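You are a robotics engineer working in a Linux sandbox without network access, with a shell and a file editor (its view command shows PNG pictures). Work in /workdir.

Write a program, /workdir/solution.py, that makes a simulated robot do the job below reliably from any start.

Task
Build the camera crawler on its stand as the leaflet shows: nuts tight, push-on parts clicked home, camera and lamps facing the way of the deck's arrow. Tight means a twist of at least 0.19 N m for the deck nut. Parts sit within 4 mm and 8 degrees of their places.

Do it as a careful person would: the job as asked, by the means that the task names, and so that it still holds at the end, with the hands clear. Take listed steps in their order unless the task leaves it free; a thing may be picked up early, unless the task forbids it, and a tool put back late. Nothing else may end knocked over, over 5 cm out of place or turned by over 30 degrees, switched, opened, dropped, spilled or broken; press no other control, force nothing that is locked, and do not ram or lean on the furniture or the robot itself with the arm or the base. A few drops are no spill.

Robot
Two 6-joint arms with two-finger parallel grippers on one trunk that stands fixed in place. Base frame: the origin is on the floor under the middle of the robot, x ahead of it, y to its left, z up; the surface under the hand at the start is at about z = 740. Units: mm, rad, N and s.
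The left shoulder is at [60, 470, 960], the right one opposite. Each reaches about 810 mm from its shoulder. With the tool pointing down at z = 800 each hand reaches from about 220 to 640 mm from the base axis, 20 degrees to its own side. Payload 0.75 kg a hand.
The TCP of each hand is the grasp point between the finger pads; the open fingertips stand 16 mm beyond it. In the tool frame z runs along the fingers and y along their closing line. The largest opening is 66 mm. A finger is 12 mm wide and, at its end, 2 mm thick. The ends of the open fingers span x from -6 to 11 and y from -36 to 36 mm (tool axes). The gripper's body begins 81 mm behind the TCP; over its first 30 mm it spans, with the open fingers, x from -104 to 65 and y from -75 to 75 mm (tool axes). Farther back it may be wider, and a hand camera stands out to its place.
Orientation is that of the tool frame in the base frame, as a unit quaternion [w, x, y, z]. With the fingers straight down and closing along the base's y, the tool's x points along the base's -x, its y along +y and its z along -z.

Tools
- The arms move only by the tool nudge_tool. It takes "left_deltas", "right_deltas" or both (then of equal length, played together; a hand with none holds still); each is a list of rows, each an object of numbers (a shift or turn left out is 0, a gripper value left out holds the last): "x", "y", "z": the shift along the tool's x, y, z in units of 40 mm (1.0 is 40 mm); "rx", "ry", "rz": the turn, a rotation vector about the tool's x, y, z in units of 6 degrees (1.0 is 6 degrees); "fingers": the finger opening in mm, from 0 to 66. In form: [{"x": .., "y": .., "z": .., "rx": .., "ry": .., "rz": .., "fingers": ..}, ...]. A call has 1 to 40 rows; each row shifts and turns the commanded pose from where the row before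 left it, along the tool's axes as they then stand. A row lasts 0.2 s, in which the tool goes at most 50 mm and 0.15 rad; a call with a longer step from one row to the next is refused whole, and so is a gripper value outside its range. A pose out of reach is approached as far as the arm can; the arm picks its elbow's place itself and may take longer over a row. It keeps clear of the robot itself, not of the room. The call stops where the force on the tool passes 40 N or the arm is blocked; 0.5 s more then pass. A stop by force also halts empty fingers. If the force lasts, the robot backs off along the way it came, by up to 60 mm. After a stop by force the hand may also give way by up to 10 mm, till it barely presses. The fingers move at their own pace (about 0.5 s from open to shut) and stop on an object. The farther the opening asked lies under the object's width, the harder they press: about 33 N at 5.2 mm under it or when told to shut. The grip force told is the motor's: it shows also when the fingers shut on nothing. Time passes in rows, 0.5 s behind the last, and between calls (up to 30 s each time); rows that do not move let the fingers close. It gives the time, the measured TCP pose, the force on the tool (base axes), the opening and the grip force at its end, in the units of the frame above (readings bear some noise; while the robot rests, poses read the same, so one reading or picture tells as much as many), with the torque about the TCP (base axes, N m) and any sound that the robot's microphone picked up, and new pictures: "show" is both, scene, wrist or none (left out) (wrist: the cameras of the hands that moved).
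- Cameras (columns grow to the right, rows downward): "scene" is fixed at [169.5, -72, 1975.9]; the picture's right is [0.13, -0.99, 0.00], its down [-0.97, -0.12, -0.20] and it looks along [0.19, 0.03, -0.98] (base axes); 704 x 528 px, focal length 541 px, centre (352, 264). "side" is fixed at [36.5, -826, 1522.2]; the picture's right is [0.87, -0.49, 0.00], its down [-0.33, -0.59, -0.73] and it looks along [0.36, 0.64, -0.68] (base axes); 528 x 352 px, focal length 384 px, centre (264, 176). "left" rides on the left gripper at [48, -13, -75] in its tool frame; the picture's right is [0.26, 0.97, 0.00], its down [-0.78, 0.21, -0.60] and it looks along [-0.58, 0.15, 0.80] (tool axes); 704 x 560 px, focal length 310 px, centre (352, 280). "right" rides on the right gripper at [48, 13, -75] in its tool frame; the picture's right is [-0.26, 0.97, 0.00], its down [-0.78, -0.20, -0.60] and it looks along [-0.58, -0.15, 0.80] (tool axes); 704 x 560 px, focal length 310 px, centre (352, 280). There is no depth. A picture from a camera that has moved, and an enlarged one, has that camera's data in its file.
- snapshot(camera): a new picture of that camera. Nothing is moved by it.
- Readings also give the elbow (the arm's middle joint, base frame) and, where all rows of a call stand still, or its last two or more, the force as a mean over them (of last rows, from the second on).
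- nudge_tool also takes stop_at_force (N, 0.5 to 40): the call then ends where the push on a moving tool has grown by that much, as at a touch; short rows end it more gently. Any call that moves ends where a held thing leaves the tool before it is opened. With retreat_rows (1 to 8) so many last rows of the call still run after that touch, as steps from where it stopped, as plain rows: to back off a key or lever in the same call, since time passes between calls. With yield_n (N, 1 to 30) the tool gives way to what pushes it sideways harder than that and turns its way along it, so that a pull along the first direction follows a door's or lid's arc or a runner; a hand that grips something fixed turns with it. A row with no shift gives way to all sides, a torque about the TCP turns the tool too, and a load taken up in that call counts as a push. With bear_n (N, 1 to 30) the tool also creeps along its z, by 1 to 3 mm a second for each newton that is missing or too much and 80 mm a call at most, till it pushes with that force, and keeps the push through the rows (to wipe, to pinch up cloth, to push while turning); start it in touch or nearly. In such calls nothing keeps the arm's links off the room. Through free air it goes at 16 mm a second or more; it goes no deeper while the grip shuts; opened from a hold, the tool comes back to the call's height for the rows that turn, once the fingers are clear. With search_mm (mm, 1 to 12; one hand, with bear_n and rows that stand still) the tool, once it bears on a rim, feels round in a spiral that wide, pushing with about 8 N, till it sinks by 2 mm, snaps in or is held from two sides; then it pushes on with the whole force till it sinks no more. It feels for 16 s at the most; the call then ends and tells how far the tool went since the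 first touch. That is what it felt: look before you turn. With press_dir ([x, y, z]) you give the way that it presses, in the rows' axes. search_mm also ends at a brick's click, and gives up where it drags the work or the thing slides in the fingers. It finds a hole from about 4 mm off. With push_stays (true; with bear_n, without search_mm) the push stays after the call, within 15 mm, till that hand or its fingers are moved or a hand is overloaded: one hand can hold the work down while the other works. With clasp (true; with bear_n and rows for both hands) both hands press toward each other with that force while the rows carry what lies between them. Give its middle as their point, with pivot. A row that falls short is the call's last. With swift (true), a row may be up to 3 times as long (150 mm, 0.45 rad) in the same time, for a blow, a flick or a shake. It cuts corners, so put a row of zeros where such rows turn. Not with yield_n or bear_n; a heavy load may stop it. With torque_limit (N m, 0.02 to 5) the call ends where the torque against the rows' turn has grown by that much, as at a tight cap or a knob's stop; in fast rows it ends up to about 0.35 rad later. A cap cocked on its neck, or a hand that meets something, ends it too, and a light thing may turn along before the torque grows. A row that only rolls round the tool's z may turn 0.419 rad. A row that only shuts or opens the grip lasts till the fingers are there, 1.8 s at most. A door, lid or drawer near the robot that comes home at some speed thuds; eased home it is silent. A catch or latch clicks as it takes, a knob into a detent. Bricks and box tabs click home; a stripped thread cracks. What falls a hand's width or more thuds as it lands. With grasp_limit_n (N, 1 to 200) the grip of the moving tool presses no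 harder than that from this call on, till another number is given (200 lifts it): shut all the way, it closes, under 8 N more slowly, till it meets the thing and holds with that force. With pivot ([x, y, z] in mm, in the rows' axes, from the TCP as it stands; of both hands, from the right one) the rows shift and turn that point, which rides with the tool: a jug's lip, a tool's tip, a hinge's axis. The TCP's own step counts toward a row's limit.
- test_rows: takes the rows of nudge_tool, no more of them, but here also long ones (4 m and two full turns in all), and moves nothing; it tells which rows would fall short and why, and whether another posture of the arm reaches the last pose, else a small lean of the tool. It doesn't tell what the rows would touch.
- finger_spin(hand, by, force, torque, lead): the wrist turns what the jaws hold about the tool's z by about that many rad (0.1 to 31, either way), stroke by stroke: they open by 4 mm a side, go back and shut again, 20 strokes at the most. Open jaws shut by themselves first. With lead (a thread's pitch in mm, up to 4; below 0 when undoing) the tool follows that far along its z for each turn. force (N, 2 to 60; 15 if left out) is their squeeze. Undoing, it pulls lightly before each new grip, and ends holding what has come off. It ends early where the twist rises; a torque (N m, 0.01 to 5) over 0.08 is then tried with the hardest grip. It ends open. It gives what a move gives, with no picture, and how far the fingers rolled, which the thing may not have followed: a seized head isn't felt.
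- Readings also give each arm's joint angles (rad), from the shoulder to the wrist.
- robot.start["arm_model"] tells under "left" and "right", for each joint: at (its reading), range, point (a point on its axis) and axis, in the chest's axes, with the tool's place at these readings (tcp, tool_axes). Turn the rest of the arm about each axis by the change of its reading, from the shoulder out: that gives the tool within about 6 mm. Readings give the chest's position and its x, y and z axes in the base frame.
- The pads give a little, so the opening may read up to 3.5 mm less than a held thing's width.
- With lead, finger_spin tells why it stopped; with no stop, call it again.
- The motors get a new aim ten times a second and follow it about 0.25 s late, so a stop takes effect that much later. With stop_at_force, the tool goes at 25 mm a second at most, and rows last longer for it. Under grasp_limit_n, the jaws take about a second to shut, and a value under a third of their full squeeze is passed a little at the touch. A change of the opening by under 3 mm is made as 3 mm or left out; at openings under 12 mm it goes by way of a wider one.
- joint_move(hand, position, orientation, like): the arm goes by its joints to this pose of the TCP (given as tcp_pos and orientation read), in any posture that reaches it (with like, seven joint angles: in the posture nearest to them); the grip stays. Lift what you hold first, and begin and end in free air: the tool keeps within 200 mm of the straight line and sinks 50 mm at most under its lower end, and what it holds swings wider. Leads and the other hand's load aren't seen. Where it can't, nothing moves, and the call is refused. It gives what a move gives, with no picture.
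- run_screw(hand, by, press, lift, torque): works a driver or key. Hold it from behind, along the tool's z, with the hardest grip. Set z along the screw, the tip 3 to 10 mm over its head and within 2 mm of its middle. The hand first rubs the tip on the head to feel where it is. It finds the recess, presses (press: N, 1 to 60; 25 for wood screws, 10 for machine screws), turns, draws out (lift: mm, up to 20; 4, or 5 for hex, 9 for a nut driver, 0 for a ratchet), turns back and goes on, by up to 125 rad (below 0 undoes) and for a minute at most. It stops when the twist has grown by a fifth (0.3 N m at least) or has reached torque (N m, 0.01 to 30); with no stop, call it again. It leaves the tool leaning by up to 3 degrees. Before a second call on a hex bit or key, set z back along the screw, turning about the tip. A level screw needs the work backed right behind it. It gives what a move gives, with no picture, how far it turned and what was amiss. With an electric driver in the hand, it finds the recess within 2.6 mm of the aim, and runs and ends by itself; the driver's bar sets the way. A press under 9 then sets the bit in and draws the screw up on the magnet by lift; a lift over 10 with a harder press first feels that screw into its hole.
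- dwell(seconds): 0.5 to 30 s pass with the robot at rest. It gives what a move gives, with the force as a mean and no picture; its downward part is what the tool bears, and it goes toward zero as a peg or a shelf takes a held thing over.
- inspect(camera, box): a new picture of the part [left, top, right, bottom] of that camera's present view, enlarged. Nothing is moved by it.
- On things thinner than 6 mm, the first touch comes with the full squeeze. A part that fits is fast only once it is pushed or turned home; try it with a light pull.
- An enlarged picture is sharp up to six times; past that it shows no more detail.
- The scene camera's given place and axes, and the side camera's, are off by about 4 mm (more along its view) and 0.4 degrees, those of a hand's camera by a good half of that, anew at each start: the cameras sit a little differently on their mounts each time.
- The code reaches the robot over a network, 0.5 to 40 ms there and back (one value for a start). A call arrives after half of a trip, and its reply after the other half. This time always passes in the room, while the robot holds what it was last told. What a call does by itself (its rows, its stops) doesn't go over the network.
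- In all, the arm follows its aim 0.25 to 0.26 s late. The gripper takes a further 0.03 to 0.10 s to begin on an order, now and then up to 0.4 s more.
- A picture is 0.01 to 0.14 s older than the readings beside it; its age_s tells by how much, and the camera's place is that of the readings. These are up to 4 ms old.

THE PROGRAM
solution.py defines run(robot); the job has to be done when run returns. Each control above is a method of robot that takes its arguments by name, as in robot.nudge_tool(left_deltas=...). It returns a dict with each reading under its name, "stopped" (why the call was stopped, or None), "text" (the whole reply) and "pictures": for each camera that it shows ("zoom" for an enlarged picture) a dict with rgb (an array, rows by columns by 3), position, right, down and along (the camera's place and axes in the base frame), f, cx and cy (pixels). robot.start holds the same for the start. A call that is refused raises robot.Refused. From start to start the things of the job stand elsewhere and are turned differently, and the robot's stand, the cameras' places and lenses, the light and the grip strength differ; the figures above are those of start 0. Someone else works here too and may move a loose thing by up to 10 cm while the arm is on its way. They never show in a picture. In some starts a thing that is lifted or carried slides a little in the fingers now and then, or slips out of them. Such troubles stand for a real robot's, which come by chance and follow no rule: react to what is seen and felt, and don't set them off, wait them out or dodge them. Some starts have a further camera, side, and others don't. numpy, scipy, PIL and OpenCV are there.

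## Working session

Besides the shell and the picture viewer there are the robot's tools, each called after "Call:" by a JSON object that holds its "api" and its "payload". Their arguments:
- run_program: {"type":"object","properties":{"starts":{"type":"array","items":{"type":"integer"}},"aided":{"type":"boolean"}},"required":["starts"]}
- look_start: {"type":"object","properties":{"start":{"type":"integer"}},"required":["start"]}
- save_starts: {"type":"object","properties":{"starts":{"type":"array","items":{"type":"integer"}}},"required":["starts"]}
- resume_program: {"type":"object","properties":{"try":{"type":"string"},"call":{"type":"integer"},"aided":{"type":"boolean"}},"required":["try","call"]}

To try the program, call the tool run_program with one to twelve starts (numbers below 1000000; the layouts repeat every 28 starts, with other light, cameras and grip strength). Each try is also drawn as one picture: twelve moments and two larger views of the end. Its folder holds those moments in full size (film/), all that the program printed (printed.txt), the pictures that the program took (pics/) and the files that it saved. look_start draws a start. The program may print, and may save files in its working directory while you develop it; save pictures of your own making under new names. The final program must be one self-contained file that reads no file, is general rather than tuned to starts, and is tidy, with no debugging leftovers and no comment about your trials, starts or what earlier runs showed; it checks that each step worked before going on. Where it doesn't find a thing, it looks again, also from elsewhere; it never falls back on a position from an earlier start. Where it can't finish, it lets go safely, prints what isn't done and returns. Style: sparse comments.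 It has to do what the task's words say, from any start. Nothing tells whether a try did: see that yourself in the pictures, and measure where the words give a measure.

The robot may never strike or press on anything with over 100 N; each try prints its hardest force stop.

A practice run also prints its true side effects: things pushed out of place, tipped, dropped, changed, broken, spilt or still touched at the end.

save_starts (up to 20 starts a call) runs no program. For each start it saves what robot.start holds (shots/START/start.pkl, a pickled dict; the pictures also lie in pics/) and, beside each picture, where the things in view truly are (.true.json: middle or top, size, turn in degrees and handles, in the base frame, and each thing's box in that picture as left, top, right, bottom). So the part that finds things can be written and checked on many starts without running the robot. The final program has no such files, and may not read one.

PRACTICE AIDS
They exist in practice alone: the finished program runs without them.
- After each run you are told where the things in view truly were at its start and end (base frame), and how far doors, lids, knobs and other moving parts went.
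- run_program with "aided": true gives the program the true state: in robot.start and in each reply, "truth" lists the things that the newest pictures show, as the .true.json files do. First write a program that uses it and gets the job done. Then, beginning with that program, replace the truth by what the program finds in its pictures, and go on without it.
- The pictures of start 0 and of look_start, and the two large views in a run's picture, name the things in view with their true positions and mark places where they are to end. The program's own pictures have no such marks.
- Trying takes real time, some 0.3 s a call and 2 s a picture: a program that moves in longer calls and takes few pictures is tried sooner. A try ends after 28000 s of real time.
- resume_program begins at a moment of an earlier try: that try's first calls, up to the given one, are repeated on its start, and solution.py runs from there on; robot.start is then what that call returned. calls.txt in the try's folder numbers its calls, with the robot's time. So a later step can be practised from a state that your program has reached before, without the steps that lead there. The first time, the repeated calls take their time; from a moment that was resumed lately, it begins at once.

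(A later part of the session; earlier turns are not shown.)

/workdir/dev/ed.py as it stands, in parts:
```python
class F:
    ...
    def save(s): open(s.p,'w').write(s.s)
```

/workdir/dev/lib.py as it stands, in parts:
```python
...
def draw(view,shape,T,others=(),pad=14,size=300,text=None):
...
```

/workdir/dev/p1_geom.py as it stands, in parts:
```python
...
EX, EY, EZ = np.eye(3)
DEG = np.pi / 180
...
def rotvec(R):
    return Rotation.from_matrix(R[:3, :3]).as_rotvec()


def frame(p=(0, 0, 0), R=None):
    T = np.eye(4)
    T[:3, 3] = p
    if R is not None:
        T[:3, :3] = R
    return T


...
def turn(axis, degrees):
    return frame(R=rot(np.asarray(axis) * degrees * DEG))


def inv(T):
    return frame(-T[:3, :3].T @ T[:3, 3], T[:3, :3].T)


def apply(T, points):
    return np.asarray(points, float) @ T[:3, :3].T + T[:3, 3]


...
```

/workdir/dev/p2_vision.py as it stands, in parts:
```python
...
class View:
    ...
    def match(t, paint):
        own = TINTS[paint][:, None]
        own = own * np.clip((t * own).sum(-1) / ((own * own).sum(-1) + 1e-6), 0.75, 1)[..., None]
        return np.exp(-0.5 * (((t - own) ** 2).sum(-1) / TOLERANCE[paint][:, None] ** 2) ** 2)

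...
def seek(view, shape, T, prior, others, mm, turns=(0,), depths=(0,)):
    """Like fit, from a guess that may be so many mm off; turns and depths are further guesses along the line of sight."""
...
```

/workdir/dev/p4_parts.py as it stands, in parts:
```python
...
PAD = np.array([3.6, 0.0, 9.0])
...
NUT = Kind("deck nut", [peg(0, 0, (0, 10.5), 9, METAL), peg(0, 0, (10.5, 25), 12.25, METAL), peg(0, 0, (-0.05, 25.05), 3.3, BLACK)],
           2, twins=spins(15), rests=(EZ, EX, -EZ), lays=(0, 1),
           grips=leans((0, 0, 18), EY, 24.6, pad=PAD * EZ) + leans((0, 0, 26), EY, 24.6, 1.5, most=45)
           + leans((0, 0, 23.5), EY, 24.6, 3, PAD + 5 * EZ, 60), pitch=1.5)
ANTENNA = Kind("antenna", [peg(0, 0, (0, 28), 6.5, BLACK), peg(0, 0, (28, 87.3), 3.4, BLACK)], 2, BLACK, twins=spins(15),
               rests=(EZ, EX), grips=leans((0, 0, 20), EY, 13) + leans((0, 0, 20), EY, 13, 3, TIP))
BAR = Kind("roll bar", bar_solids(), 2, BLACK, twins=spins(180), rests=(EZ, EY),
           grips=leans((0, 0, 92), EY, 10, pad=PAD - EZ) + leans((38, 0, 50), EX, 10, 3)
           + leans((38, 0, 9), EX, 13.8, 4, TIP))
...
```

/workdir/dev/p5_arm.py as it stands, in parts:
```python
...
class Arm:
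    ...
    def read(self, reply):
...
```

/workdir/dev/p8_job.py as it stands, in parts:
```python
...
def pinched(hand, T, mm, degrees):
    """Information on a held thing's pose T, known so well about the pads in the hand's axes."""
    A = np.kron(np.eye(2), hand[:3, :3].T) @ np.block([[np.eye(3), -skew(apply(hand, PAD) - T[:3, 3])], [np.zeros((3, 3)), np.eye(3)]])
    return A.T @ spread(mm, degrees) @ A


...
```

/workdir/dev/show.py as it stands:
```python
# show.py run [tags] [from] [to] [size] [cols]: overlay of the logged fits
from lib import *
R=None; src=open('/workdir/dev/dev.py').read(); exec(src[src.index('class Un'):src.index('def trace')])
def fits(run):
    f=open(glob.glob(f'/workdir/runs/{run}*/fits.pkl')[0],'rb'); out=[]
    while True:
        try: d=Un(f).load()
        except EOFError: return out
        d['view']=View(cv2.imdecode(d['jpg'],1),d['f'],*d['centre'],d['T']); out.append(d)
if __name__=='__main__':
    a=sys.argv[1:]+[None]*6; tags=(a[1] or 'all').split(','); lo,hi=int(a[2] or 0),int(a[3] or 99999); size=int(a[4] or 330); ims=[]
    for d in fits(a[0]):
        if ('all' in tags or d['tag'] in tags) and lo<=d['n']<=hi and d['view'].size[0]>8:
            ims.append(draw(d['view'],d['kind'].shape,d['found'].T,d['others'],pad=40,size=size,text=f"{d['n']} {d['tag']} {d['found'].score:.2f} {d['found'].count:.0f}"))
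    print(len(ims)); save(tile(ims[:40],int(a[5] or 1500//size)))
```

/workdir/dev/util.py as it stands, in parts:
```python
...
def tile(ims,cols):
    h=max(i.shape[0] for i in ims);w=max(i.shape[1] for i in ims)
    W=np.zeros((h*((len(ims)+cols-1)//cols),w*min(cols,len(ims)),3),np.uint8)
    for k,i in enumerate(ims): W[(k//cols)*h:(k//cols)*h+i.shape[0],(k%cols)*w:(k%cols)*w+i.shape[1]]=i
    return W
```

```bash
cd /workdir/dev; cat > t60.py <<'EOF'
import glob,re,sys,collections,numpy as np
D=collections.defaultdict(list)
for f in sorted(glob.glob('/workdir/runs/%s*/log.txt'%sys.argv[1])):
    L=open(f).read().split('\n'); best=None
    for l in L:
        m=re.match(r'\[(\d+)\] fit (\w+) ([a-z ]+?) (\d\.\d+) (\d+)',l)
        if m:
            n,tag,kind,s,c=m.groups()
            if tag in('held','heldfar','look','base'): D[tag,kind].append(float(s))
            if tag=='seated': best=max(best or 0,float(s)); k=kind
        if '] truth' in l and best: D['seated',k].append(best); best=None
for k in sorted(D):
    a=np.sort(D[k]); print(k,len(a),'med %.2f'%np.median(a),'p10 %.2f'%np.percentile(a,10),a[:9])
EOF
python3 t60.py '0[34][0789]'
```

```text
('base', 'chassis') 403 med 0.72 p10 0.44 [0.   0.   0.   0.   0.   0.   0.   0.   0.16]
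('base', 'deck') 296 med 0.51 p10 0.37 [0.   0.   0.23 0.25 0.26 0.26 0.27 0.27 0.28]
('base', 'stand') 56 med 0.39 p10 0.28 [0.   0.   0.25 0.25 0.28 0.28 0.28 0.29 0.29]
('held', 'antenna') 62 med 0.62 p10 0.49 [0.39 0.42 0.44 0.46 0.47 0.48 0.49 0.49 0.5 ]
('held', 'battery') 47 med 0.80 p10 0.73 [0.67 0.7  0.71 0.72 0.73 0.73 0.74 0.75 0.77]
('held', 'bumper') 133 med 0.65 p10 0.53 [0.35 0.39 0.43 0.47 0.47 0.49 0.49 0.49 0.5 ]
('held', 'chassis') 82 med 0.75 p10 0.68 [0.54 0.62 0.64 0.67 0.67 0.67 0.68 0.68 0.68]
('held', 'deck') 52 med 0.61 p10 0.53 [0.35 0.37 0.49 0.5  0.53 0.53 0.54 0.54 0.55]
('held', 'deck nut') 125 med 0.53 p10 0.24 [0.03 0.05 0.13 0.18 0.18 0.2  0.2  0.2  0.21]
('held', 'lamp') 128 med 0.59 p10 0.48 [0.17 0.17 0.31 0.36 0.41 0.41 0.42 0.45 0.45]
('held', 'mast camera') 76 med 0.70 p10 0.57 [0.38 0.4  0.42 0.46 0.54 0.55 0.56 0.57 0.57]
('held', 'receiver') 44 med 0.60 p10 0.48 [0.42 0.43 0.46 0.48 0.48 0.48 0.48 0.52 0.52]
('held', 'roll bar') 61 med 0.71 p10 0.47 [0.26 0.33 0.41 0.43 0.45 0.47 0.47 0.47 0.5 ]
('held', 'wheel unit') 314 med 0.61 p10 0.40 [0.15 0.19 0.27 0.29 0.3  0.3  0.3  0.3  0.31]
('heldfar', 'antenna') 1 med 0.45 p10 0.45 [0.45]
('heldfar', 'bumper') 3 med 0.42 p10 0.35 [0.33 0.42 0.68]
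('heldfar', 'chassis') 1 med 0.82 p10 0.82 [0.82]
('heldfar', 'deck') 2 med 0.59 p10 0.54 [0.53 0.65]
('heldfar', 'deck nut') 22 med 0.35 p10 0.17 [0.04 0.08 0.17 0.2  0.22 0.25 0.26 0.27 0.3 ]
('heldfar', 'lamp') 8 med 0.53 p10 0.43 [0.31 0.48 0.49 0.52 0.53 0.54 0.6  0.6 ]
('heldfar', 'mast camera') 1 med 0.50 p10 0.50 [0.5]
('heldfar', 'roll bar') 3 med 0.49 p10 0.45 [0.44 0.49 0.51]
('heldfar', 'wheel unit') 14 med 0.37 p10 0.30 [0.26 0.29 0.32 0.34 0.36 0.36 0.36 0.38 0.45]
('look', 'antenna') 34 med 0.70 p10 0.61 [0.51 0.55 0.59 0.61 0.62 0.65 0.65 0.66 0.68]
('look', 'battery') 33 med 0.76 p10 0.59 [0.34 0.44 0.48 0.58 0.63 0.65 0.67 0.69 0.69]
('look', 'bumper') 75 med 0.75 p10 0.66 [0.52 0.57 0.57 0.58 0.61 0.63 0.66 0.66 0.66]
('look', 'chassis') 37 med 0.76 p10 0.73 [0.71 0.72 0.72 0.72 0.73 0.73 0.73 0.74 0.74]
('look', 'deck') 44 med 0.49 p10 0.43 [0.4  0.42 0.43 0.43 0.43 0.44 0.45 0.45 0.45]
('look', 'deck nut') 119 med 0.70 p10 0.28 [0.08 0.14 0.14 0.17 0.17 0.19 0.19 0.2  0.21]
('look', 'lamp') 155 med 0.67 p10 0.45 [0.01 0.14 0.15 0.3  0.36 0.37 0.38 0.39 0.41]
('look', 'mast camera') 50 med 0.77 p10 0.70 [0.07 0.65 0.67 0.68 0.69 0.7  0.7  0.71 0.71]
('look', 'receiver') 30 med 0.71 p10 0.63 [0.57 0.61 0.63 0.63 0.64 0.65 0.65 0.66 0.66]
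('look', 'roll bar') 52 med 0.56 p10 0.42 [0.12 0.15 0.17 0.28 0.41 0.42 0.42 0.44 0.44]
('look', 'stand') 89 med 0.39 p10 0.36 [0.31 0.32 0.33 0.34 0.34 0.34 0.35 0.35 0.35]
('look', 'wheel unit') 206 med 0.55 p10 0.38 [0.12 0.29 0.32 0.34 0.34 0.35 0.35 0.35 0.36]
('seated', 'antenna') 1 med 0.51 p10 0.51 [0.51]
('seated', 'battery') 12 med 0.65 p10 0.63 [0.63 0.63 0.63 0.64 0.65 0.65 0.65 0.66 0.71]
('seated', 'bumper') 66 med 0.60 p10 0.50 [0.47 0.47 0.47 0.48 0.49 0.49 0.5  0.5  0.51]
('seated', 'chassis') 14 med 0.81 p10 0.80 [0.75 0.8  0.8  0.8  0.8  0.81 0.81 0.82 0.82]
('seated', 'deck') 11 med 0.57 p10 0.52 [0.51 0.52 0.54 0.54 0.54 0.57 0.57 0.58 0.6 ]
('seated', 'deck nut') 36 med 0.59 p10 0.57 [0.07 0.08 0.5  0.56 0.58 0.58 0.58 0.58 0.58]
('seated', 'roll bar') 23 med 0.54 p10 0.47 [0.43 0.46 0.47 0.48 0.48 0.49 0.49 0.52 0.52]
('seated', 'wheel unit') 79 med 0.55 p10 0.48 [0.34 0.4  0.46 0.46 0.46 0.47 0.47 0.48 0.48]
```

```bash
cd /workdir/dev; cat p7_plan.py
```

```text
# ---------------------------------------------------------------- planning

RELAY = 7.0
SWING = 95.0
TABS = np.array([(i * 44, j * 32.4, 54.4) for i, j in grid(BOTH, BOTH)])
SKEWS = (0, -15, 15, -30, 30)
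HELD_ABOVE = {BUMPER: 14.0, NUT: 6.0}


class Seat(Thing):
    """A part in its place on the crawler; depth is how far it goes into what takes it."""

    def __init__(self, step, kind, base, place, depth):
        super().__init__(kind, base.T @ place)
        self.on_stand = place if base.on_stand is None else base.on_stand @ place
        self.step, self.base, self.depth = step, base, depth
        self.push_on, self.filled, self.fast, self.done = 6 < step < 10, False, False, False

    @property
    def entry(self):
        return self.T @ shift(z=HELD_ABOVE.get(self.kind, 0))


def seats_on(stand):
    chassis = Seat(2, CHASSIS, stand, shift(z=46), 10)
    deck = Seat(5, DECK, chassis, shift(z=43.8), 17.5)
    return [chassis,
            *(Seat(3, WHEEL, chassis, shift(i * 78, j * 25, 24) @ turn(EZ, 90 - 90 * j), 16) for i in BOTH for j in BOTH),
            Seat(4, BATTERY, chassis, shift(z=27.5), 12),
            *(Seat(4, BUMPER, chassis, shift(i * 113, 0, 10), 15.5) for i in BOTH),
            deck,
            *(Seat(6, NUT, deck, shift(i * 50, 0, 4), 13.5) for i in BOTH),
            Seat(7, RECEIVER, deck, shift(-83, 0, 16), 6),
            Seat(7, CAMERA, deck, shift(z=4), 18),
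            *(Seat(8, LAMP, deck, shift(82, j * 30, 4), 11) for j in BOTH),
            *(Seat(9, ANTENNA, deck, shift(-86, j * 38, 4), 11.5) for j in BOTH),
            *(Seat(10, BAR, deck, shift(0, j * 40, 4), 11.2) for j in BOTH)]


def block_points(xs, ys, zs, pitch):
    axes = [np.linspace(a, b, 2 + int(abs(b - a) / pitch)) for a, b in (xs, ys, zs)]
    points = np.array(list(itertools.product(*axes)))
    return points[((points == points.min(0)) | (points == points.max(0))).any(1)]


BLOCKS = (((-28, 28), (-76, 76), (-112, -81)), ((28, 66), (-30, 30), (-115, -62)),
          ((-106, -55), (-26, 26), (-153, -92)), ((-40, 40), (-40, 40), (-235, -112)))
BODY = np.vstack([block_points(*block, pitch) for block, pitch in zip(BLOCKS, (14, 14, 14, 22))])
BODY_CORNERS = np.vstack([block_points(*block, 55) for block in BLOCKS])


@lru_cache
def finger_points(opening):
    points = []
    for back in (0, 3, 6, 10, 14, 19, 25, 32, 40, 50, 60, 72, 84, 96):
        xs = np.linspace(max(-1.6 - 0.37 * back, -27), min(9 + 0.2 * back, 23) + 10 * (55 < back < 75), 4 + back // 14)
        ys = np.linspace(min(0.09 * back, 5), min(1.6 + 0.47 * back, 28), 2 + back // 25)
        points += [(x, s * (opening / 2 + y), 16.5 - back) for x in xs for y in ys for s in BOTH]
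    return np.array(points)


def spread_out(poses, points):
    return points @ np.swapaxes(poses[..., :3, :3], -1, -2) + poses[..., None, :3, 3]


def crowding(terrain, tools, opening):
    """The cost of how near the gripper comes to the terrain in these poses; infinite where it does more than brush it."""
    fingers, body = spread_out(tools, finger_points(round(opening))), spread_out(tools, BODY)
    least = terrain.room(fingers, 1)
    cost = np.where((least > -0.6) & (terrain.room(body, 9) > 4), 6.0 * (least < 1.2), np.inf)
    return cost + 2.0 * (terrain.room(fingers, 3) < 1.2) + 0.6 * (terrain.room(fingers, 6) < 1.2) + (terrain.room(body, 18) < 12)


def strain(arm, tools, lift=0.0):
    """The cost of the arm's posture for these poses; infinite where it can't take them, or can't rise so far from them."""
    q = arm.inverse(tools) - arm.offsets
    bend, wrist = q[..., 2] - ELBOW_BEND, q[..., 4]
    tilt = np.arccos(np.clip(-tools[..., 2, 2], -1, 1))
    cost = 2.2 * tilt ** 2 + 30 * np.maximum(0.6 - bend, 0) ** 2 + 25 * np.maximum(0.6 - wrist, 0) ** 2 + 0.02 * q[..., 5] ** 2
    able = (bend > 0.3) & (bend < 2.45) & (wrist > 0.3) & (wrist < 2.05) & (np.abs(q[..., 3]) < 2) & (np.abs(q[..., 5]) < 2.92)
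    if lift:
        q = arm.inverse(shift(z=lift) @ tools) - arm.offsets
        able &= (q[..., 2] - ELBOW_BEND > 0.22) & (q[..., 4] > 0.22) & (np.abs(q[..., 5]) < 3)
    return np.where(able, cost, np.inf)


def stretch(poses):
    """How far across the table the poses lie from the nearer shoulder."""
    return np.min([np.linalg.norm(poses[..., :2, 3] - shoulder(side)[:2], axis=-1) for side in SIDES], 0)


def raised(arm, T, height):
    """The pose lifted, and drawn in or stood up as far as the arm then needs."""
    T = shift(z=height) @ T
    out = unit((T[:3, 3] - shoulder(arm.side)) * (1, 1, 0))
    for _ in range(60):
        q = arm.inverse(T) - arm.offsets
        if not q[2] - ELBOW_BEND > 0.28:
            T = frame(-4 * out) @ T
        elif q[4] < 0.28 or abs(q[3]) > 2.1:
            T = moved(T, np.r_[0, 0, 0, np.cross(EZ, out) * 0.04])
        else:
            break
    return T


@lru_cache(maxsize=None)
def clears(kind, hold, opening, up):
    """Whether the open gripper, at this pose on the thing, clears the thing itself, also on its way up."""
    points = apply(np.reshape(hold, (4, 4)), np.vstack([finger_points(opening), BODY]))
    points = np.vstack([points + h * unit(up) for h in ((0, 8, 18, 30, 50) if any(up) else (0,))])
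    points = points[np.linalg.norm(points - kind.shape.middle, axis=1) < kind.shape.reach + 3]
    return bool(len(points) == 0 or kind.shape.distance(points).min() > 0.9)


@lru_cache
def sound_grips(kind):
    return np.array([clears(kind, tuple(T.ravel()), round(width + 3), (0, 0, 0)) for T, width in zip(kind.grips, kind.widths)])


def way_up(tool):
    """The way out of a grip: upward, square to the closing line."""
    return unit(EZ - tool[2, 1] * tool[:3, 1])


def grips_at(kind, places, skews=(0,)):
    """For each way to hold a thing at these places from above: the place, the grip, the thing's pose, the tool's and a cost.
    Skewed fingers turn the thing as they shut."""
    parts = (np.array(places).reshape(-1, 1, 4, 4) @ kind.twins).reshape(-1, 4, 4)
    rise = np.einsum("pi,gij->pgj", parts[:, 2, :3], kind.grips[:, :3, :3])
    p, g = np.nonzero((rise[..., 2] < 0.1) & (np.abs(rise[..., 1]) < 0.62) & sound_grips(kind))
    p, g, skew = np.repeat(p, len(skews)), np.repeat(g, len(skews)), np.tile(skews, len(p))
    tools = parts[p] @ kind.grips[g] @ frame(PAD)
    tools[:, :3, :3] = Rotation.from_rotvec(np.outer(skew * DEG, EZ)).as_matrix() @ tools[:, :3, :3]
    tools = tools @ frame(-PAD)
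    corners = np.array([(x, y, z) for xs, ys, z in (((-1.6, 9), (-12, 12), 16.5), ((-28, 66), (-30, 30), -62),
                                                    ((-106, 28), (-30, 30), -92)) for x, y in grid(xs, ys)])
    k = (tools[:, 2, :3] @ corners.T + tools[:, 2, 3:]).min(1, initial=1e9) > TABLE + 1.5
    costs = 6 * tools[:, 2, 1] ** 2 + kind.grip_costs[g] + (skew / 14) ** 2
    return p[k] // len(kind.twins), g[k], parts[p[k]], tools[k], costs[k]


def access(terrain, kind, grip, part, tool, letting_go=False):
    """The cost of getting the open gripper to that grip or away from it, and the opening to do it with."""
    hold, up = tuple((inv(part) @ tool).round(2).ravel()), tuple(np.round(4 * way_up(tool) @ part[:3, :3]))
    poses, best = np.array([tool, frame(30 * way_up(tool)) @ tool]), (np.inf, WIDEST)
    for spare, cost in ((14, 0), (24, 0.1), (7, 0.7), (3.4, 1.5))[:3 + letting_go]:
        opening = round(min(WIDEST, kind.widths[grip] + spare))
        if cost < best[0]:
            cost += crowding(terrain, poses, opening).max()
            if cost < best[0] and clears(kind, hold, opening, up):
                best = cost, opening
    return best


Option = namedtuple("Option", "arm grip hold part tool")


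class Options:
    """The ways in which the arms could hold a thing at some places, with costs that are checked when needed."""

    def __init__(self, arms, kind, places, terrain, seated=False, skews=(0,)):
        self.arms, self.kind, self.terrain, self.seated = arms, kind, terrain, seated
        place, grip, part, tool, costs = grips_at(kind, places, skews)
        costs = np.array([strain(arm, tool, 30) for arm in arms]) + costs
        k = np.flatnonzero(np.isfinite(costs).any(0))
        costs[:, k[terrain.room(spread_out(tool[k], BODY_CORNERS), 9) <= 4]] = np.inf
        self.arm, k = np.nonzero(np.isfinite(costs))
        self.place, self.grip, self.part, self.tool = place[k], grip[k], part[k], tool[k]
        self.cost, self.checked = costs[self.arm, k], np.zeros(len(k), bool)
        self.hold = self.arm * len(kind.grips) + self.grip

    def check(self, i):
        """Add the cost of crowding to that option, once; tells whether it rose."""
        if self.checked[i]:
            return False
        extra = access(self.terrain, self.kind, self.grip[i], self.part[i], self.tool[i], self.seated)[0]
        self.cost[i] += extra
        self.checked[i] = True
        return extra > 0

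    def least(self):
        while len(self.cost) and self.check(self.cost.argmin()):
            pass
        return self.cost.min(initial=np.inf)

    def by_hold(self):
        for i in np.flatnonzero(self.cost < self.least() + RELAY):
            self.check(i)
        return least_by(self.hold, len(self.arms) * len(self.kind.grips), self.cost)[0]

    def __getitem__(self, i):
        return Option(self.arms[self.arm[i]], self.grip[i], self.hold[i], self.part[i], self.tool[i])


def least_by(group, count, costs):
    """For each group its least cost and the index that has it."""
    best, which = np.full(count, np.inf), np.zeros(count, int)
    np.minimum.at(best, group, costs)
    k = np.flatnonzero(costs == best[group])
    which[group[k]] = k
    return best, which


Route = namedtuple("Route", "cost pick put relays")


def best_route(start, goal, last=None, earlier=None, relays=(0,)):
    """The cheapest chain of grips from start to goal, by way of so many places: the last, and earlier ones. Gives its first leg."""
    holds = len(start.arms) * len(start.kind.grips)
    between = [None, last] + [earlier or last] * max(relays)
    relays = [n for n in relays if all(len(options.cost) for options in between[1:n + 1])]
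    while len(start.cost) and relays:
        levels, rests = [least_by(goal.hold, holds, goal.cost)], [None]
        for way in between[1:max(relays) + 1]:
            rests.append(least_by(way.place, way.place.max() + 1, way.cost + levels[-1][0][way.hold]))
            levels.append(least_by(way.hold, holds, RELAY + way.cost + rests[-1][0][way.place]))
        totals = np.array([start.cost + levels[n][0][start.hold] for n in relays])
        n, i = np.unravel_index(totals.argmin(), totals.shape)
        if not np.isfinite(totals[n, i]):
            break
        links, hold = [(start, i)], start.hold[i]
        for level in range(relays[n], 0, -1):
            down = levels[level][1][hold]
            up = rests[level][1][between[level].place[down]]
            links += [(between[level], down), (between[level], up)]
            hold = between[level].hold[up]
        links.append((goal, levels[0][1][hold]))
        if not any([options.check(k) for options, k in links]):
            return Route(totals[n, i], start[i], links[1][0][links[1][1]], relays[n])
    return None


def cost_of(route):
    return route.cost if route else 100.0


def free_places(arms, kind, terrain, ground, many=False):
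    """Poses on clear, level ground in which a thing of that kind can be put down: some for both arms, some roomy for each."""
    def clearance(free):
        return 4 * cv2.distanceTransform(free.astype(np.uint8), cv2.DIST_L2, 5)

    radius = max(np.linalg.norm(apply(rest, kind.shape.skin)[:, :2], axis=1).max() for rest in kind.lays)
    heights, spots = cv2.dilate(terrain.heights, np.ones((3, 3)))[::4, ::4], []
    for level in (TABLE, TABLE + 9):
        flat, roomy = clearance((np.abs(heights - level) < 1) & ground[::4, ::4]), clearance(heights < level + 10)
        spots += [(*(AREA_LO + (4 * i, 4 * j)), level, flat[i, j], roomy[i, j]) for i, j in np.argwhere(flat > radius + 6)
                  if i % (3 - many) == j % (3 - many) == 0]
    if not spots:
        return []
    spots, picked = np.array(spots), []
    far = np.array([np.linalg.norm(spots[:, :2] - shoulder(arm.side)[:2], axis=1) for arm in arms])
    tight = 2 * np.maximum(radius + 20 - spots[:, 3], 0) + 2 * np.maximum(radius + 45 - spots[:, 4], 0)
    tight += 2 * np.maximum(np.abs(spots[:, 1]) - 580, 0)
    for cost, count in ((far.max(0), 7), *((np.abs(d - 450) + 0.1 * far.max(0) - np.minimum(spots[:, 4], 130), 4) for d in far)):
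        cost = cost + tight / (1 + 3 * many)
        for _ in range(count * (1 + 2 * many)):
            picked.append(spots[cost.argmin(), :3])
            cost[np.linalg.norm(spots[:, :2] - picked[-1][:2], axis=1) < 60 - 30 * many] += 1000
    ways = []
    for way in (S @ rest for rest in kind.lays for S in spins(30)):
        if not ways or np.abs((way @ kind.twins)[:, None, :3, :3] - np.array(ways)[:, :3, :3]).max((2, 3)).min() > 0.02:
            ways.append(way)
    return [frame(spot) @ way for spot in picked for way in ways]


def clear_path(arm, terrain, goal, opening):
    """Joint waypoints to the goal pose that keep the hand and its load off the terrain."""
    points = np.vstack([finger_points(round(max(opening, arm.width)))[::3], BODY])
    if arm.load:
        points = np.vstack([points, apply(arm.hold, arm.load.shape.skin[::3])])

    def room(a, b):
        n = 2 + int(np.abs((b - a) * (550, 500, 450, 250, 250, 120)).max() / 12)
        return terrain.room(spread_out(np.array([arm.forward(q) for q in np.linspace(a, b, n)]), points), 18).min()

    ends, best = ((arm.pose, arm.q), (goal, arm.solve(goal))), (-np.inf, None)
    for level in (0, 830, 870, 910, 950, 1000, 1060, 1130):
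        ups = [arm.inverse(raised(arm, T, level - T[2, 3])) if level > T[2, 3] + 8 else q for T, q in ends]
        if not np.isnan(ups).any():
            path = [up for up, (_, q) in zip(ups, ends) if up is not q] + [ends[1][1]]
            best = max(best, (room(*ups), path), key=lambda b: b[0])
            if best[0] > 22:
                break
    if best[0] < -5:
        raise Trouble("there is no clear path")
    return best[1]


def towed(T, tab, goals):
    """The stand's poses when that tab is drawn straight to each of the goals; it swings round like a trailer."""
    lever, ways = complex(*(T[:3, :3] @ tab)[:2]), (goals - apply(T, tab)[:2]) @ (1, 1j)
    before = np.angle(ways / lever)
    after = 2 * np.arctan(np.tan(before / 2) * np.exp(-abs(ways * lever) / (SWING ** 2 + abs(lever) ** 2)))
    poses = np.tile(T, (len(goals), 1, 1))
    poses[:, :3, :3] = Rotation.from_rotvec(np.outer(before - after, EZ)).as_matrix() @ T[:3, :3]
    poses[:, :2, 3] = goals - (poses[:, :3, :3] @ tab)[:, :2]
    return poses


def towing_way(T, tab, goal):
    start = apply(T, tab)[:2]
    return towed(T, tab, np.linspace(start, goal, 2 + int(norm(goal - start) / 20)))


def best_tow(arms, terrain, way, tab):
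    """The arm, the grip and the tool's poses that draw the stand farthest along that way; None if it can't be brought to its end."""
    best = (np.inf, None)
    for _, grip, pose, tool, cost in zip(*grips_at(STAND, way[:1])):
        path = way @ inv(way[0]) @ tool
        for arm in arms if norm(apply(tool, PAD) - apply(way[0], tab)) < 5 else ():
            out = (path[:, :2, 3] - shoulder(arm.side)[:2]) @ (1, 1j)
            costs = cost + strain(arm, path, 25) + 3 * ((out / (out[-1] - out[0] + 1e-6)).imag * abs(out[-1] - out[0]) * abs(out) / 580 ** 2) ** 2
            costs[1:][np.abs(np.diff(arm.inverse(path)[:, 5])) > 1] = np.inf
            if np.isfinite(costs[:2]).all():
                costs += access(terrain, STAND, grip, pose, tool)[0] + crowding(terrain, path, STAND.widths[grip] + 12)
                n = np.isfinite(np.cumsum(costs)).sum()
                if n >= min(4, len(way)):
                    best = min(best, (costs[:n].mean() + 20 * (1 - n / len(way)) + 5 * (n < len(way)), (arm, grip, path[:n])),
                               key=lambda b: b[0])
    done = best[1] and len(best[1][2])
    return best[1] if done and (done == len(way) or best_tow(arms, terrain, way[done - 1:], tab)) else None


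def within(poses, points, xs, ys):
    """For each pose, whether any of the points lies over the rectangle of these half sizes round it."""
    local = (points[:, :2] - poses[:, None, :2, 3]) @ poses[:, :2, :2]
    return (np.abs(local) < (xs, ys)).all(-1).any(-1)


def good_stations(bench):
    """Poses of the stand in which the arms can build the crawler with little handling, the best first, each with the tow that gets it there."""
    arms, stand, terrain = bench.arms, bench.stand, bench.terrain_of_fixtures()
    goals = np.array(grid(range(250, 640, 18), range(-320, 400, 18)), float)
    stations = np.concatenate([[stand.T], *(towed(stand.T, tab, goals) for tab in TABS)])
    tabs = np.r_[TABS[:1], np.repeat(TABS, len(goals), 0)]
    foot = spread_out(stations, np.array([(x, y, 0) for x, y in grid(np.linspace(-85, 85, 9), (-48, 0, 48))]))
    free = (terrain.under(foot, 12) < TABLE + 1).all(1) & lookup(cv2.erode(bench.ground, np.ones((41, 41))), foot).all(1)
    free &= stations[:, 0, 3] - np.abs(stations[:, 0, :2]) @ (125, 70) > TRUNK_FRONT + 30
    free[0] = True
    stations, tabs = stations[free], tabs[free]
    ways = stations[:, :3, 3] - stand.T[:3, 3]
    pushed = np.maximum(-(ways * (tabs @ stand.T[:3, :3].T)).sum(1), 0) / 55
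    costs = np.tile(np.r_[0, 4 + 4 * bench.tows + np.linalg.norm(ways[1:], axis=1) / 100 + pushed[1:] / 25], 2)
    stations, tabs = np.r_[stations, stations @ turn(EZ, 180)], np.r_[tabs, tabs]
    picks = {}
    for part in bench.parts:
        pick = bench.ways_to_take(part, bench.things()).by_hold()
        spots = bench.places(part.kind, bench.things())
        again = np.minimum(least_by(spots.hold, len(pick), spots.cost)[0], 20)
        picks.setdefault(part.kind, []).append(np.minimum(pick, RELAY + again + min(pick.min(), 10)))
        outline_points = apply(part.T, part.shape.skin[::1 + len(part.shape.skin) // 40])
        costs += (0.8 * RELAY + 30 * (pick.min() > 10)) * within(stations, outline_points, 150, 105)
    model = Thing(STAND, shift(500, 0, TABLE))
    seats = seats_on(model)
    for n, seat in enumerate(seats):
        built = Terrain([model, *seats[:n]])
        _, grips, poses, tools, fixed = grips_at(seat.kind, [seat.entry])
        fixed += [access(built, seat.kind, *option, True)[0] if option[2][2, 2] < (-0.99 if seat.kind is NUT else -0.45) else np.inf
                  for option in zip(grips, poses, tools)]
        k, best = np.isfinite(fixed), np.full((len(picks.get(seat.kind, [0])), len(stations)), 100.0)
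        for arm, holds in zip(arms, np.split(np.array(picks.get(seat.kind, [np.zeros(2 * len(seat.kind.grips))])), 2, 1)):
            for tool, grip, cost in zip(inv(model.T) @ tools[k], grips[k], fixed[k]):
                best = np.minimum(best, strain(arm, stations @ tool, 30) + cost + holds[:, grip, None])
        costs += best.mean(0) + (seat.kind is NUT) * np.maximum(stretch(stations @ seat.on_stand) - 550, 0) / 5
    rim = np.array([(x, y, 0) for x, y in grid(np.linspace(-85, 85, 18), (-48, 48))])
    offered = []
    for i in np.argsort(costs):
        if any(norm(gap(stations[i], T) * (1, 1, 1, 100, 100, 100)) < 35 for T in offered):
            continue
        way = towing_way(stand.T, tabs[i], apply(stations[i % (len(tabs) // 2)], tabs[i])[:2])
        stays = i % (len(tabs) // 2) == 0
        if stays or (terrain.under(spread_out(way[2:], rim), 4) < TABLE + 1).all() and best_tow(arms, terrain, way, tabs[i]):
            trace("station", stations[i], costs[i], costs.min())  #D
            offered.append(stations[i])
            yield stations[i], None if stays else (tabs[i], apply(way[-1], tabs[i])[:2])


class Bench:
    """What stands where on the table, and the ways to get each part to its seat."""

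    def __init__(self, arms):
        self.arms, self.loose, self.seats, self.station, self.tow, self.ground = arms, [], [], None, None, None
        self.tows = 0
        self.shunned = {kind: np.zeros(len(arms) * len(kind.grips)) for kind in KINDS}

    @property
    def stand(self):
        return next(t for t in self.loose if t.kind is STAND)

    @property
    def parts(self):
        return [t for t in self.loose if t.kind not in (*FIXTURES, STAND)]

    def things(self, *but):
        return [t for t in self.loose + [s for s in self.seats if s.filled] if t not in but]

    def terrain_of_fixtures(self):
        return Terrain([t for t in self.loose if t.kind in FIXTURES])

    def missing(self, kind):
        return kind.count - sum(t.kind is kind for t in self.things())

    def empty_seats(self, kind):
        return [s for s in self.seats if s.kind is kind and not s.filled]

    def plan_for(self, T):
        self.station = Thing(STAND, T)
        self.seats = seats_on(self.station)

    def move_crawler(self, T):
        self.stand.T = self.station.T = T
        for seat in self.seats:
            seat.T = T @ seat.on_stand

    def stand_way(self):
        return towing_way(self.stand.T, *self.tow) if self.tow else self.stand.T[None]

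    def at_step(self, step):
        """What will stand on the table when that step begins."""
        gone = {STAND} | {s.kind for s in self.seats if s.step < step}
        return [t for t in self.loose if t.kind not in gone] + [self.station] + [s for s in self.seats if s.filled or s.step < step]

    def ways_to_take(self, part, things):
        terrain = Terrain([t for t in things if t is not part])
        options = Options(self.arms, part.kind, [part.T], terrain)
        if options.least() > 2.5 and part.kind not in (NUT, ANTENNA, BAR):
            options = Options(self.arms, part.kind, [part.T], terrain, skews=SKEWS)
        options.cost += self.shunned[part.kind][options.hold]
        return options

    def places(self, kind, things, away_from=None, many=False):
        terrain, ground = Terrain(things), self.ground.copy()
        if away_from:
            cv2.circle(ground, (away_from.middle[:2] - AREA_LO).astype(int)[::-1].tolist(), 230, 0, -1)
        return Options(self.arms, kind, free_places(self.arms, kind, terrain, ground, many), terrain)

    def goal(self, seats):
        return Options(self.arms, seats[0].kind, [s.entry for s in seats], Terrain(self.at_step(seats[0].step)), True)

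    def routes(self, parts, seats, things):
        """For each of the parts the best way to each of the seats, with these things standing round."""
        goals, between, table = [self.goal([seat]) for seat in seats], None, []
        for part in parts:
            start = self.ways_to_take(part, things)
            table.append([best_route(start, goal) for goal in goals])
            for n, goal in enumerate(goals):
                if cost_of(table[-1][n]) > RELAY + 1:
                    between = between or self.places(part.kind, [t for t in things if [t] != parts])
                    table[-1][n] = best_route(start, goal, between, relays=range(5))
                if table[-1][n] is None and len(parts) == len(seats) == 1:
                    table[-1][n] = best_route(start, goal, self.places(part.kind, [t for t in things if t is not part], many=True), relays=range(5))
        return table

    def pairs(self, kind, things):
        """Which loose part of that kind goes on which empty seat, and its route; the easiest first."""
        parts, seats = [t for t in self.parts if t.kind is kind], self.empty_seats(kind)
        table = self.routes(parts, seats, things)
        chosen = zip(*linear_sum_assignment(np.reshape([cost_of(r) for row in table for r in row], (len(parts), len(seats)))))
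        return sorted(((parts[i], seats[j], table[i][j]) for i, j in chosen), key=lambda pair: cost_of(pair[2]))

    def way_aside(self, part, seats, away_from=None):
        """The route by which the part can be laid ready for one of the seats, clear of the crawler and of the stand's way."""
        now = self.things(part)
        later = now + [Thing(STAND, T) for T in self.stand_way()] + [self.station] + [s for s in self.seats if s.step <= seats[0].step]
        start, places = self.ways_to_take(part, now), self.places(part.kind, later, away_from)
        route = best_route(start, self.goal(seats), places, self.places(part.kind, now), range(1, 6))
        if route is None and self.in_the_way(part, 0):
            route = best_route(start, places)
        return route

    def blockers(self, part):
        """The few loose parts that keep the hands from a good grip on this one."""
        def cost(without):
            return self.ways_to_take(part, self.things(*without)).least()

        near = [t for t in self.parts if t is not part and norm(t.middle - part.middle) < 330]
        enough = cost(near) + 6
        if cost(()) <= enough:
            return []
        for thing in sorted(near, key=lambda t: (t.kind not in (ANTENNA, BAR), -norm(t.middle - part.middle))):
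            if cost([t for t in near if t is not thing]) <= enough:
                near.remove(thing)
        return near

    def in_the_way(self, part, step):
        """Whether the stand, or the crawler up to that step, would meet the part."""
        way, points = self.stand_way(), apply(part.T, part.shape.skin)
        return bool(len(way) > 2 and within(way, points, 99, 62).any() or within(way[-1:], points, 100, 60).any()
                    or step > 2 and (Terrain([s for s in self.seats if s.step <= step]).under(points, 12) > TABLE + 1).any())

    def forecast(self):
        """For each part the step, the seat and the route that it will have when its turn comes."""
        for kind, step in {s.kind: s.step for s in self.seats if not s.filled}.items():
            for pair in self.pairs(kind, self.at_step(step) + [s for s in self.seats if s.step == step > 2]):
                yield step, *pair

    def snags(self):
        """How many parts would have no way to their seats, even if laid ready beforehand, or could not be tightened there."""
        def aside(part, seat):
            route = self.way_aside(part, [seat])
            return route and route.relays

        return sum(not (route and not self.in_the_way(part, step) or aside(part, seat)) or seat.kind is NUT and stretch(seat.T) > 581
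                   for step, part, seat, route in self.forecast() if self.ways_to_take(part, self.things()).least() < np.inf)

    def choose_station(self):
        tried = []
        for T, self.tow in itertools.islice(good_stations(self), 5):
            self.plan_for(T)
            tried.append((self.snags(), T, self.tow))
            if not tried[-1][0]:
                break
        trace("say", "snags", [t[0] for t in tried])  #D
        _, T, self.tow = min(tried, key=lambda t: t[0])
        self.plan_for(T)

    def misplaced(self):
        """The parts, with their seats, that are in the way or are better moved before the crawler takes up the room."""
        found = []
        for step, part, seat, route in self.forecast():
            if self.in_the_way(part, step):
                found.insert(0, (part, seat))
            elif route is None or route.cost > 2 * RELAY and cost_of(self.way_aside(part, [seat])) < route.cost - 3:
                found.append((part, seat))
        return found
```

```bash
cd /workdir/dev; cat > t61.py <<'EOF'
# wide in-hand search on logged low-score fits: t61.py run n1,n2 | auto
from show import *
import time
def search(view,kind,hand,hold,others,mm,pivots,depths=(0,)):
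    degrees = {NUT: (1.5,2*mm,1.5), ANTENNA: 2 * mm, BAR: 2 * mm}.get(kind, (1.2, 2 * mm, 1.2))
    fs=[]
    for a in pivots:
        T=hand @ frame(PAD) @ turn(EY, a) @ frame(-PAD) @ hold
        fs.append((seek(view, kind.shape, T, pinched(hand,T,(mm,0.4,mm),degrees), others, mm, depths=depths), a))
    return sorted(fs,key=lambda f:-f[0].score*(1-0.002*abs(f[1])))
ims=[]
for spec in sys.argv[1:]:
  run,ns=spec.split(':'); ns=set(map(int,ns.split(',')))
  for d in fits(run):
    if d['n'] in ns and d['tag'].startswith('held'):
        hand=d['others'][-1][1]; hold=inv(hand)@d['before']; t=time.time()
        fs=search(d['view'],d['kind'],hand,hold,d['others'],9,(0,-12,12,-25,25,-40,40,-55,55,-70,70,-85,85),(0,-9,9,18))
        print(run,d['n'],d['kind'].name,'%.2f'%d['found'].score,'t %.1f'%(time.time()-t))
        for f,a in fs[:3]:
            S=inv(hand)@f.T; print('    %.2f %3d a %d'%(f.score,f.count,a),'pad slide',(apply(S@inv(hold),PAD)-PAD).round(1),'rot',(rotvec(S@inv(hold))/DEG).round(0))
        f=fs[0][0]
        ims.append(draw(d['view'],d['kind'].shape,f.T,d['others'],pad=100,size=380,text=f"{d['n']} {f.score:.2f} was {d['found'].score:.2f}"))
save(tile(ims,4))
EOF
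grep -E "fit held" ../runs/040_start1020/log.txt | awk -F'[][]' '$2>=590' | cut -c1-120 | head -20; python3 t61.py 040_start1016:465,467,473,499
```

```text
[595] fit held deck nut 0.18 58 [ 0.2 -0.   2.1  0.1  0.3 -0. ] at [416.   54.5 835.5] 
[596] fit heldfar deck nut 0.25 58 [ 2.4  0.1 -0.8  0.3  0.1 -0.1] at [414.7  56.4 838.2] 
[601] fit held deck nut 0.18 62 [ 2.5  0.  -0.8  0.2  0.  -0.1] at [406.9  61.6 901.4] 
[602] fit heldfar deck nut 0.34 61 [ 6.8 -0.2 -6.5  0.3  0.3  0.1] at [404.2  65.  907.2] 
[606] fit held deck nut 0.23 57 [ 0.2  0.  -0.5  0.   0.   0. ] at [409.3  61.  857.1] 
[607] fit heldfar deck nut 0.22 58 [-8.6  0.   4.4 -0.3 -0.  -0.1] at [414.5  53.9 852.3] 
[616] fit held deck nut 0.13 52 [-1.3 -0.   0.1 -0.1  0.2 -0. ] at [416.2  51.8 829.7] 
[617] fit heldfar deck nut 0.45 51 [-7.7  0.1 -0.1  0.2 -0.3  0.1] at [420.2  46.8 830.2] 
[622] fit held deck nut 0.39 60 [-1.1  0.   1.5 -0.2 -0.2  0. ] at [410.8  59.4 902. ] 
[628] fit held deck nut 0.35 57 [ 0.4  0.  -0.8  0.1 -0.1 -0.1] at [408.4  61.6 856.2] 
[635] fit held deck nut 0.40 60 [-2.1  0.   2.3 -0.1  0.1 -0. ] at [410.9  58.3 839.8] 
[673] fit held deck nut 0.66 60 [ 0.7 -0.3 -2.1  0.1  0.6  0.2] at [ 387.8 -310.   807.2] 
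[675] fit held deck nut 0.47 61 [ 0.1 -0.   0.   0.2  0.1 -0. ] at [326.8   0.6 896.9] 
[680] fit held deck nut 0.45 59 [ 0.  -0.  -0.1  0.1  0.  -0. ] at [328.7   1.9 854.4] 
[689] fit held deck nut 0.60 61 [-0.6 -0.1 -1.  -0.4  1.1  0.2] at [330.7   2.9 838.3] 
[692] fit held deck nut 0.03 77 [-0.1  0.  -0.7  0.1 -0.1 -0. ] at [331.  -10.9 851.1] 
[693] fit heldfar deck nut 0.04 78 [-1.3 -0.   1.1 -0.   0.1  0. ] at [331.6  -9.7 849.4] 
[696] fit held deck nut 0.05 76 [ 1.7  0.   1.6  0.   0.  -0. ] at [ 388.4 -307.7  779.8] 
[697] fit heldfar deck nut 0.08 75 [ 1.6 -0.  -9.8 -0.3  0.5  0.1] at [ 388.  -307.8  791.2] 
[726] fit held deck nut 0.27 64 [-0.7  0.  -3.2 -0.1 -0.1  0. ] at [333.7   0.1 899.2] 
040_start1016 465 wheel unit 0.26 t 3.6
    0.25 211 a 0 pad slide [ 2.8 -0.3 15. ] rot [ 1. -5. -1.]
    0.24 193 a -12 pad slide [-0.  -0.1 21.7] rot [ 1. -8. -1.]
    0.23 137 a -25 pad slide [-3.8  0.   5. ] rot [ -0. -37.   0.]
040_start1016 467 wheel unit 0.30 t 3.3
    0.36 164 a 0 pad slide [-5.8 -0.3 10.7] rot [ 2. -0. -2.]
    0.33 193 a -40 pad slide [-2.4 -0.3 14.3] rot [  2. -33.  -2.]
    0.31 212 a -25 pad slide [-3.4 -0.2 15.4] rot [  1. -31.  -3.]
040_start1016 473 wheel unit 0.30 t 3.2
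    0.35 195 a -25 pad slide [-1.6  0.1 16.9] rot [  1. -34.  -1.]
    0.33 197 a -12 pad slide [-6.6 -0.1 24.6] rot [ 1. -3. -2.]
    0.34 195 a -40 pad slide [-1.3  0.1 16.7] rot [  1. -35.  -1.]
040_start1016 499 wheel unit 0.37 t 3.3
    0.65 169 a -12 pad slide [-4.7  0.2 -3.2] rot [  2. -21.  -2.]
    0.65 170 a -25 pad slide [-4.8  0.2 -3.2] rot [  2. -21.  -2.]
    0.51 124 a 0 pad slide [-9.   0.1  4.8] rot [ 2.  6. -1.]
```

View /workdir/pics/m.png

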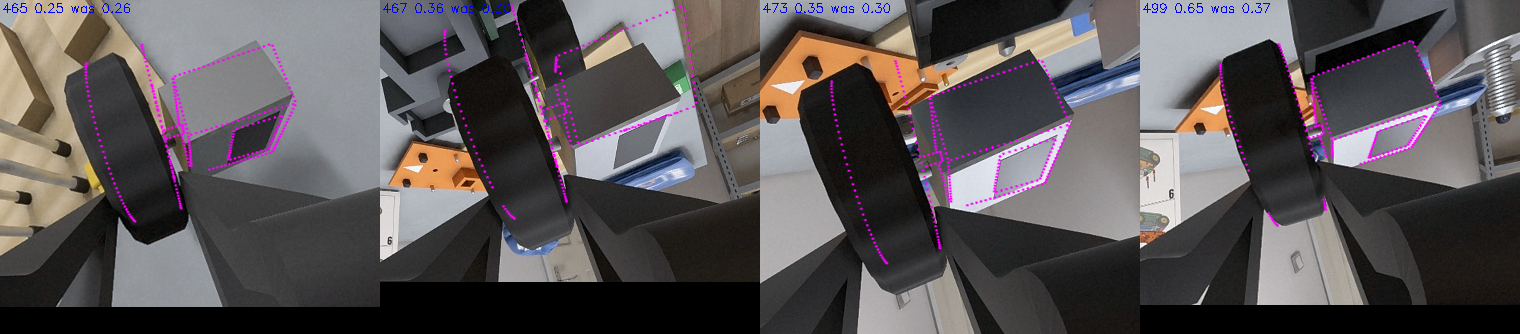

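```bash
cd /workdir/dev; sed -i 's/degrees = {NUT: (1.5,2\*mm,1.5), ANTENNA: 2 \* mm, BAR: 2 \* mm}.get(kind, (1.2, 2 \* mm, 1.2))/degrees = (8,18,8)/; s/(mm,0.4,mm)/(mm,1,mm)/' t61.py; python3 t61.py 040_start1016:465,467,473,499 040_start1020:596,602,607,617,628,635,693,726
```

```text
040_start1016 465 wheel unit 0.26 t 2.9
    0.64 170 a 0 pad slide [1.8 0.6 1.7] rot [10. -8. -7.]
    0.58 163 a 12 pad slide [-0.9  0.8 -1.6] rot [11. -1. -7.]
    0.58 172 a -12 pad slide [1.1 0.7 4.4] rot [ 8. -8. -8.]
040_start1016 467 wheel unit 0.30 t 3.2
    0.67 165 a -25 pad slide [-2.8  0.6 -2.3] rot [  8. -32.  -8.]
    0.49 143 a -12 pad slide [-8.3  1.2  9.4] rot [ 5.  2. -8.]
    0.43 183 a -40 pad slide [-6.5  0.6  8.7] rot [  3. -28.  -8.]
040_start1016 473 wheel unit 0.30 t 3.2
    0.71 172 a -40 pad slide [-3.7 -0.1 -2.1] rot [  6. -32.  -9.]
    0.69 167 a -25 pad slide [-3.2  0.9 -2.4] rot [  7. -32.  -8.]
    0.46 145 a -12 pad slide [-10.9   1.3  15.8] rot [ 4. -1. -8.]
040_start1016 499 wheel unit 0.37 t 3.0
    0.67 167 a -12 pad slide [-4.8  0.5 -4. ] rot [  3. -21.  -2.]
    0.67 167 a -25 pad slide [-4.8  0.6 -4. ] rot [  3. -21.  -2.]
    0.51 111 a 0 pad slide [-9.1 -0.3  4.1] rot [ 4.  7. -0.]
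040_start1020 596 deck nut 0.25 t 2.2
    0.63  57 a 12 pad slide [-0.5  0.3 -3.6] rot [ 1. 33. -2.]
    0.63  57 a 25 pad slide [-0.5  0.3 -3.7] rot [ 1. 33. -2.]
    0.61  58 a 40 pad slide [-0.5  0.4 -3.6] rot [ 2. 33. -1.]
040_start1020 602 deck nut 0.34 t 2.3
    0.70  57 a 12 pad slide [-0.6  0.2 -3.9] rot [ 1. 33. -2.]
    0.70  57 a 25 pad slide [-0.6  0.2 -3.9] rot [ 1. 33. -2.]
    0.69  58 a 40 pad slide [-0.6  0.2 -4. ] rot [ 1. 32. -1.]
040_start1020 607 deck nut 0.22 t 2.3
    0.60  55 a 12 pad slide [-2.1  0.2  5.4] rot [ 1. 32. -1.]
    0.60  55 a 25 pad slide [-2.1  0.1  5.4] rot [ 1. 32. -0.]
    0.61  56 a 40 pad slide [-2.1  0.1  5.4] rot [ 1. 32.  0.]
040_start1020 617 deck nut 0.45 t 2.0
    0.56  58 a 40 pad slide [-6.4  0.1 -2.5] rot [ 0. 49.  0.]
    0.47  49 a 0 pad slide [-6.3  0.1 -1.1] rot [4. 5. 0.]
    0.47  53 a -12 pad slide [-7.8  0.4  0.1] rot [-1.  1.  1.]
040_start1020 628 deck nut 0.35 t 2.4
    0.42  62 a 70 pad slide [-3.3  0.1 -5.4] rot [-0. 70. -1.]
    0.36  60 a 25 pad slide [-4.4  0.9  2.4] rot [-4. 22. -3.]
    0.36  57 a -25 pad slide [-0.7  0.7  0.3] rot [-3. -4. -5.]
040_start1020 635 deck nut 0.40 t 2.3
    0.60  69 a 70 pad slide [-1.9  0.  -5.7] rot [-2. 68.  1.]
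    0.55  63 a 55 pad slide [-2.8  0.  -4.5] rot [-2. 70.  1.]
    0.45  64 a 25 pad slide [-5.9  1.1  4.8] rot [-3. 21. -4.]
040_start1020 693 deck nut 0.04 t 2.5
    0.57  77 a 0 pad slide [-10.6   4.1  11.1] rot [  1.   4. -21.]
    0.56  78 a -12 pad slide [-10.6   3.9  11. ] rot [ -0.   4. -26.]
    0.57  77 a -25 pad slide [-10.6   3.9  11. ] rot [ -1.   4. -27.]
040_start1020 726 deck nut 0.27 t 2.4
    0.44  53 a -40 pad slide [-3.9 -0.   9. ] rot [  2. -33.   0.]
    0.41  58 a -12 pad slide [ 1.4 -0.1  3.9] rot [ 1. -5.  1.]
    0.42  57 a -25 pad slide [ 0.3 -0.   5.4] rot [ 1. -8.  0.]
```

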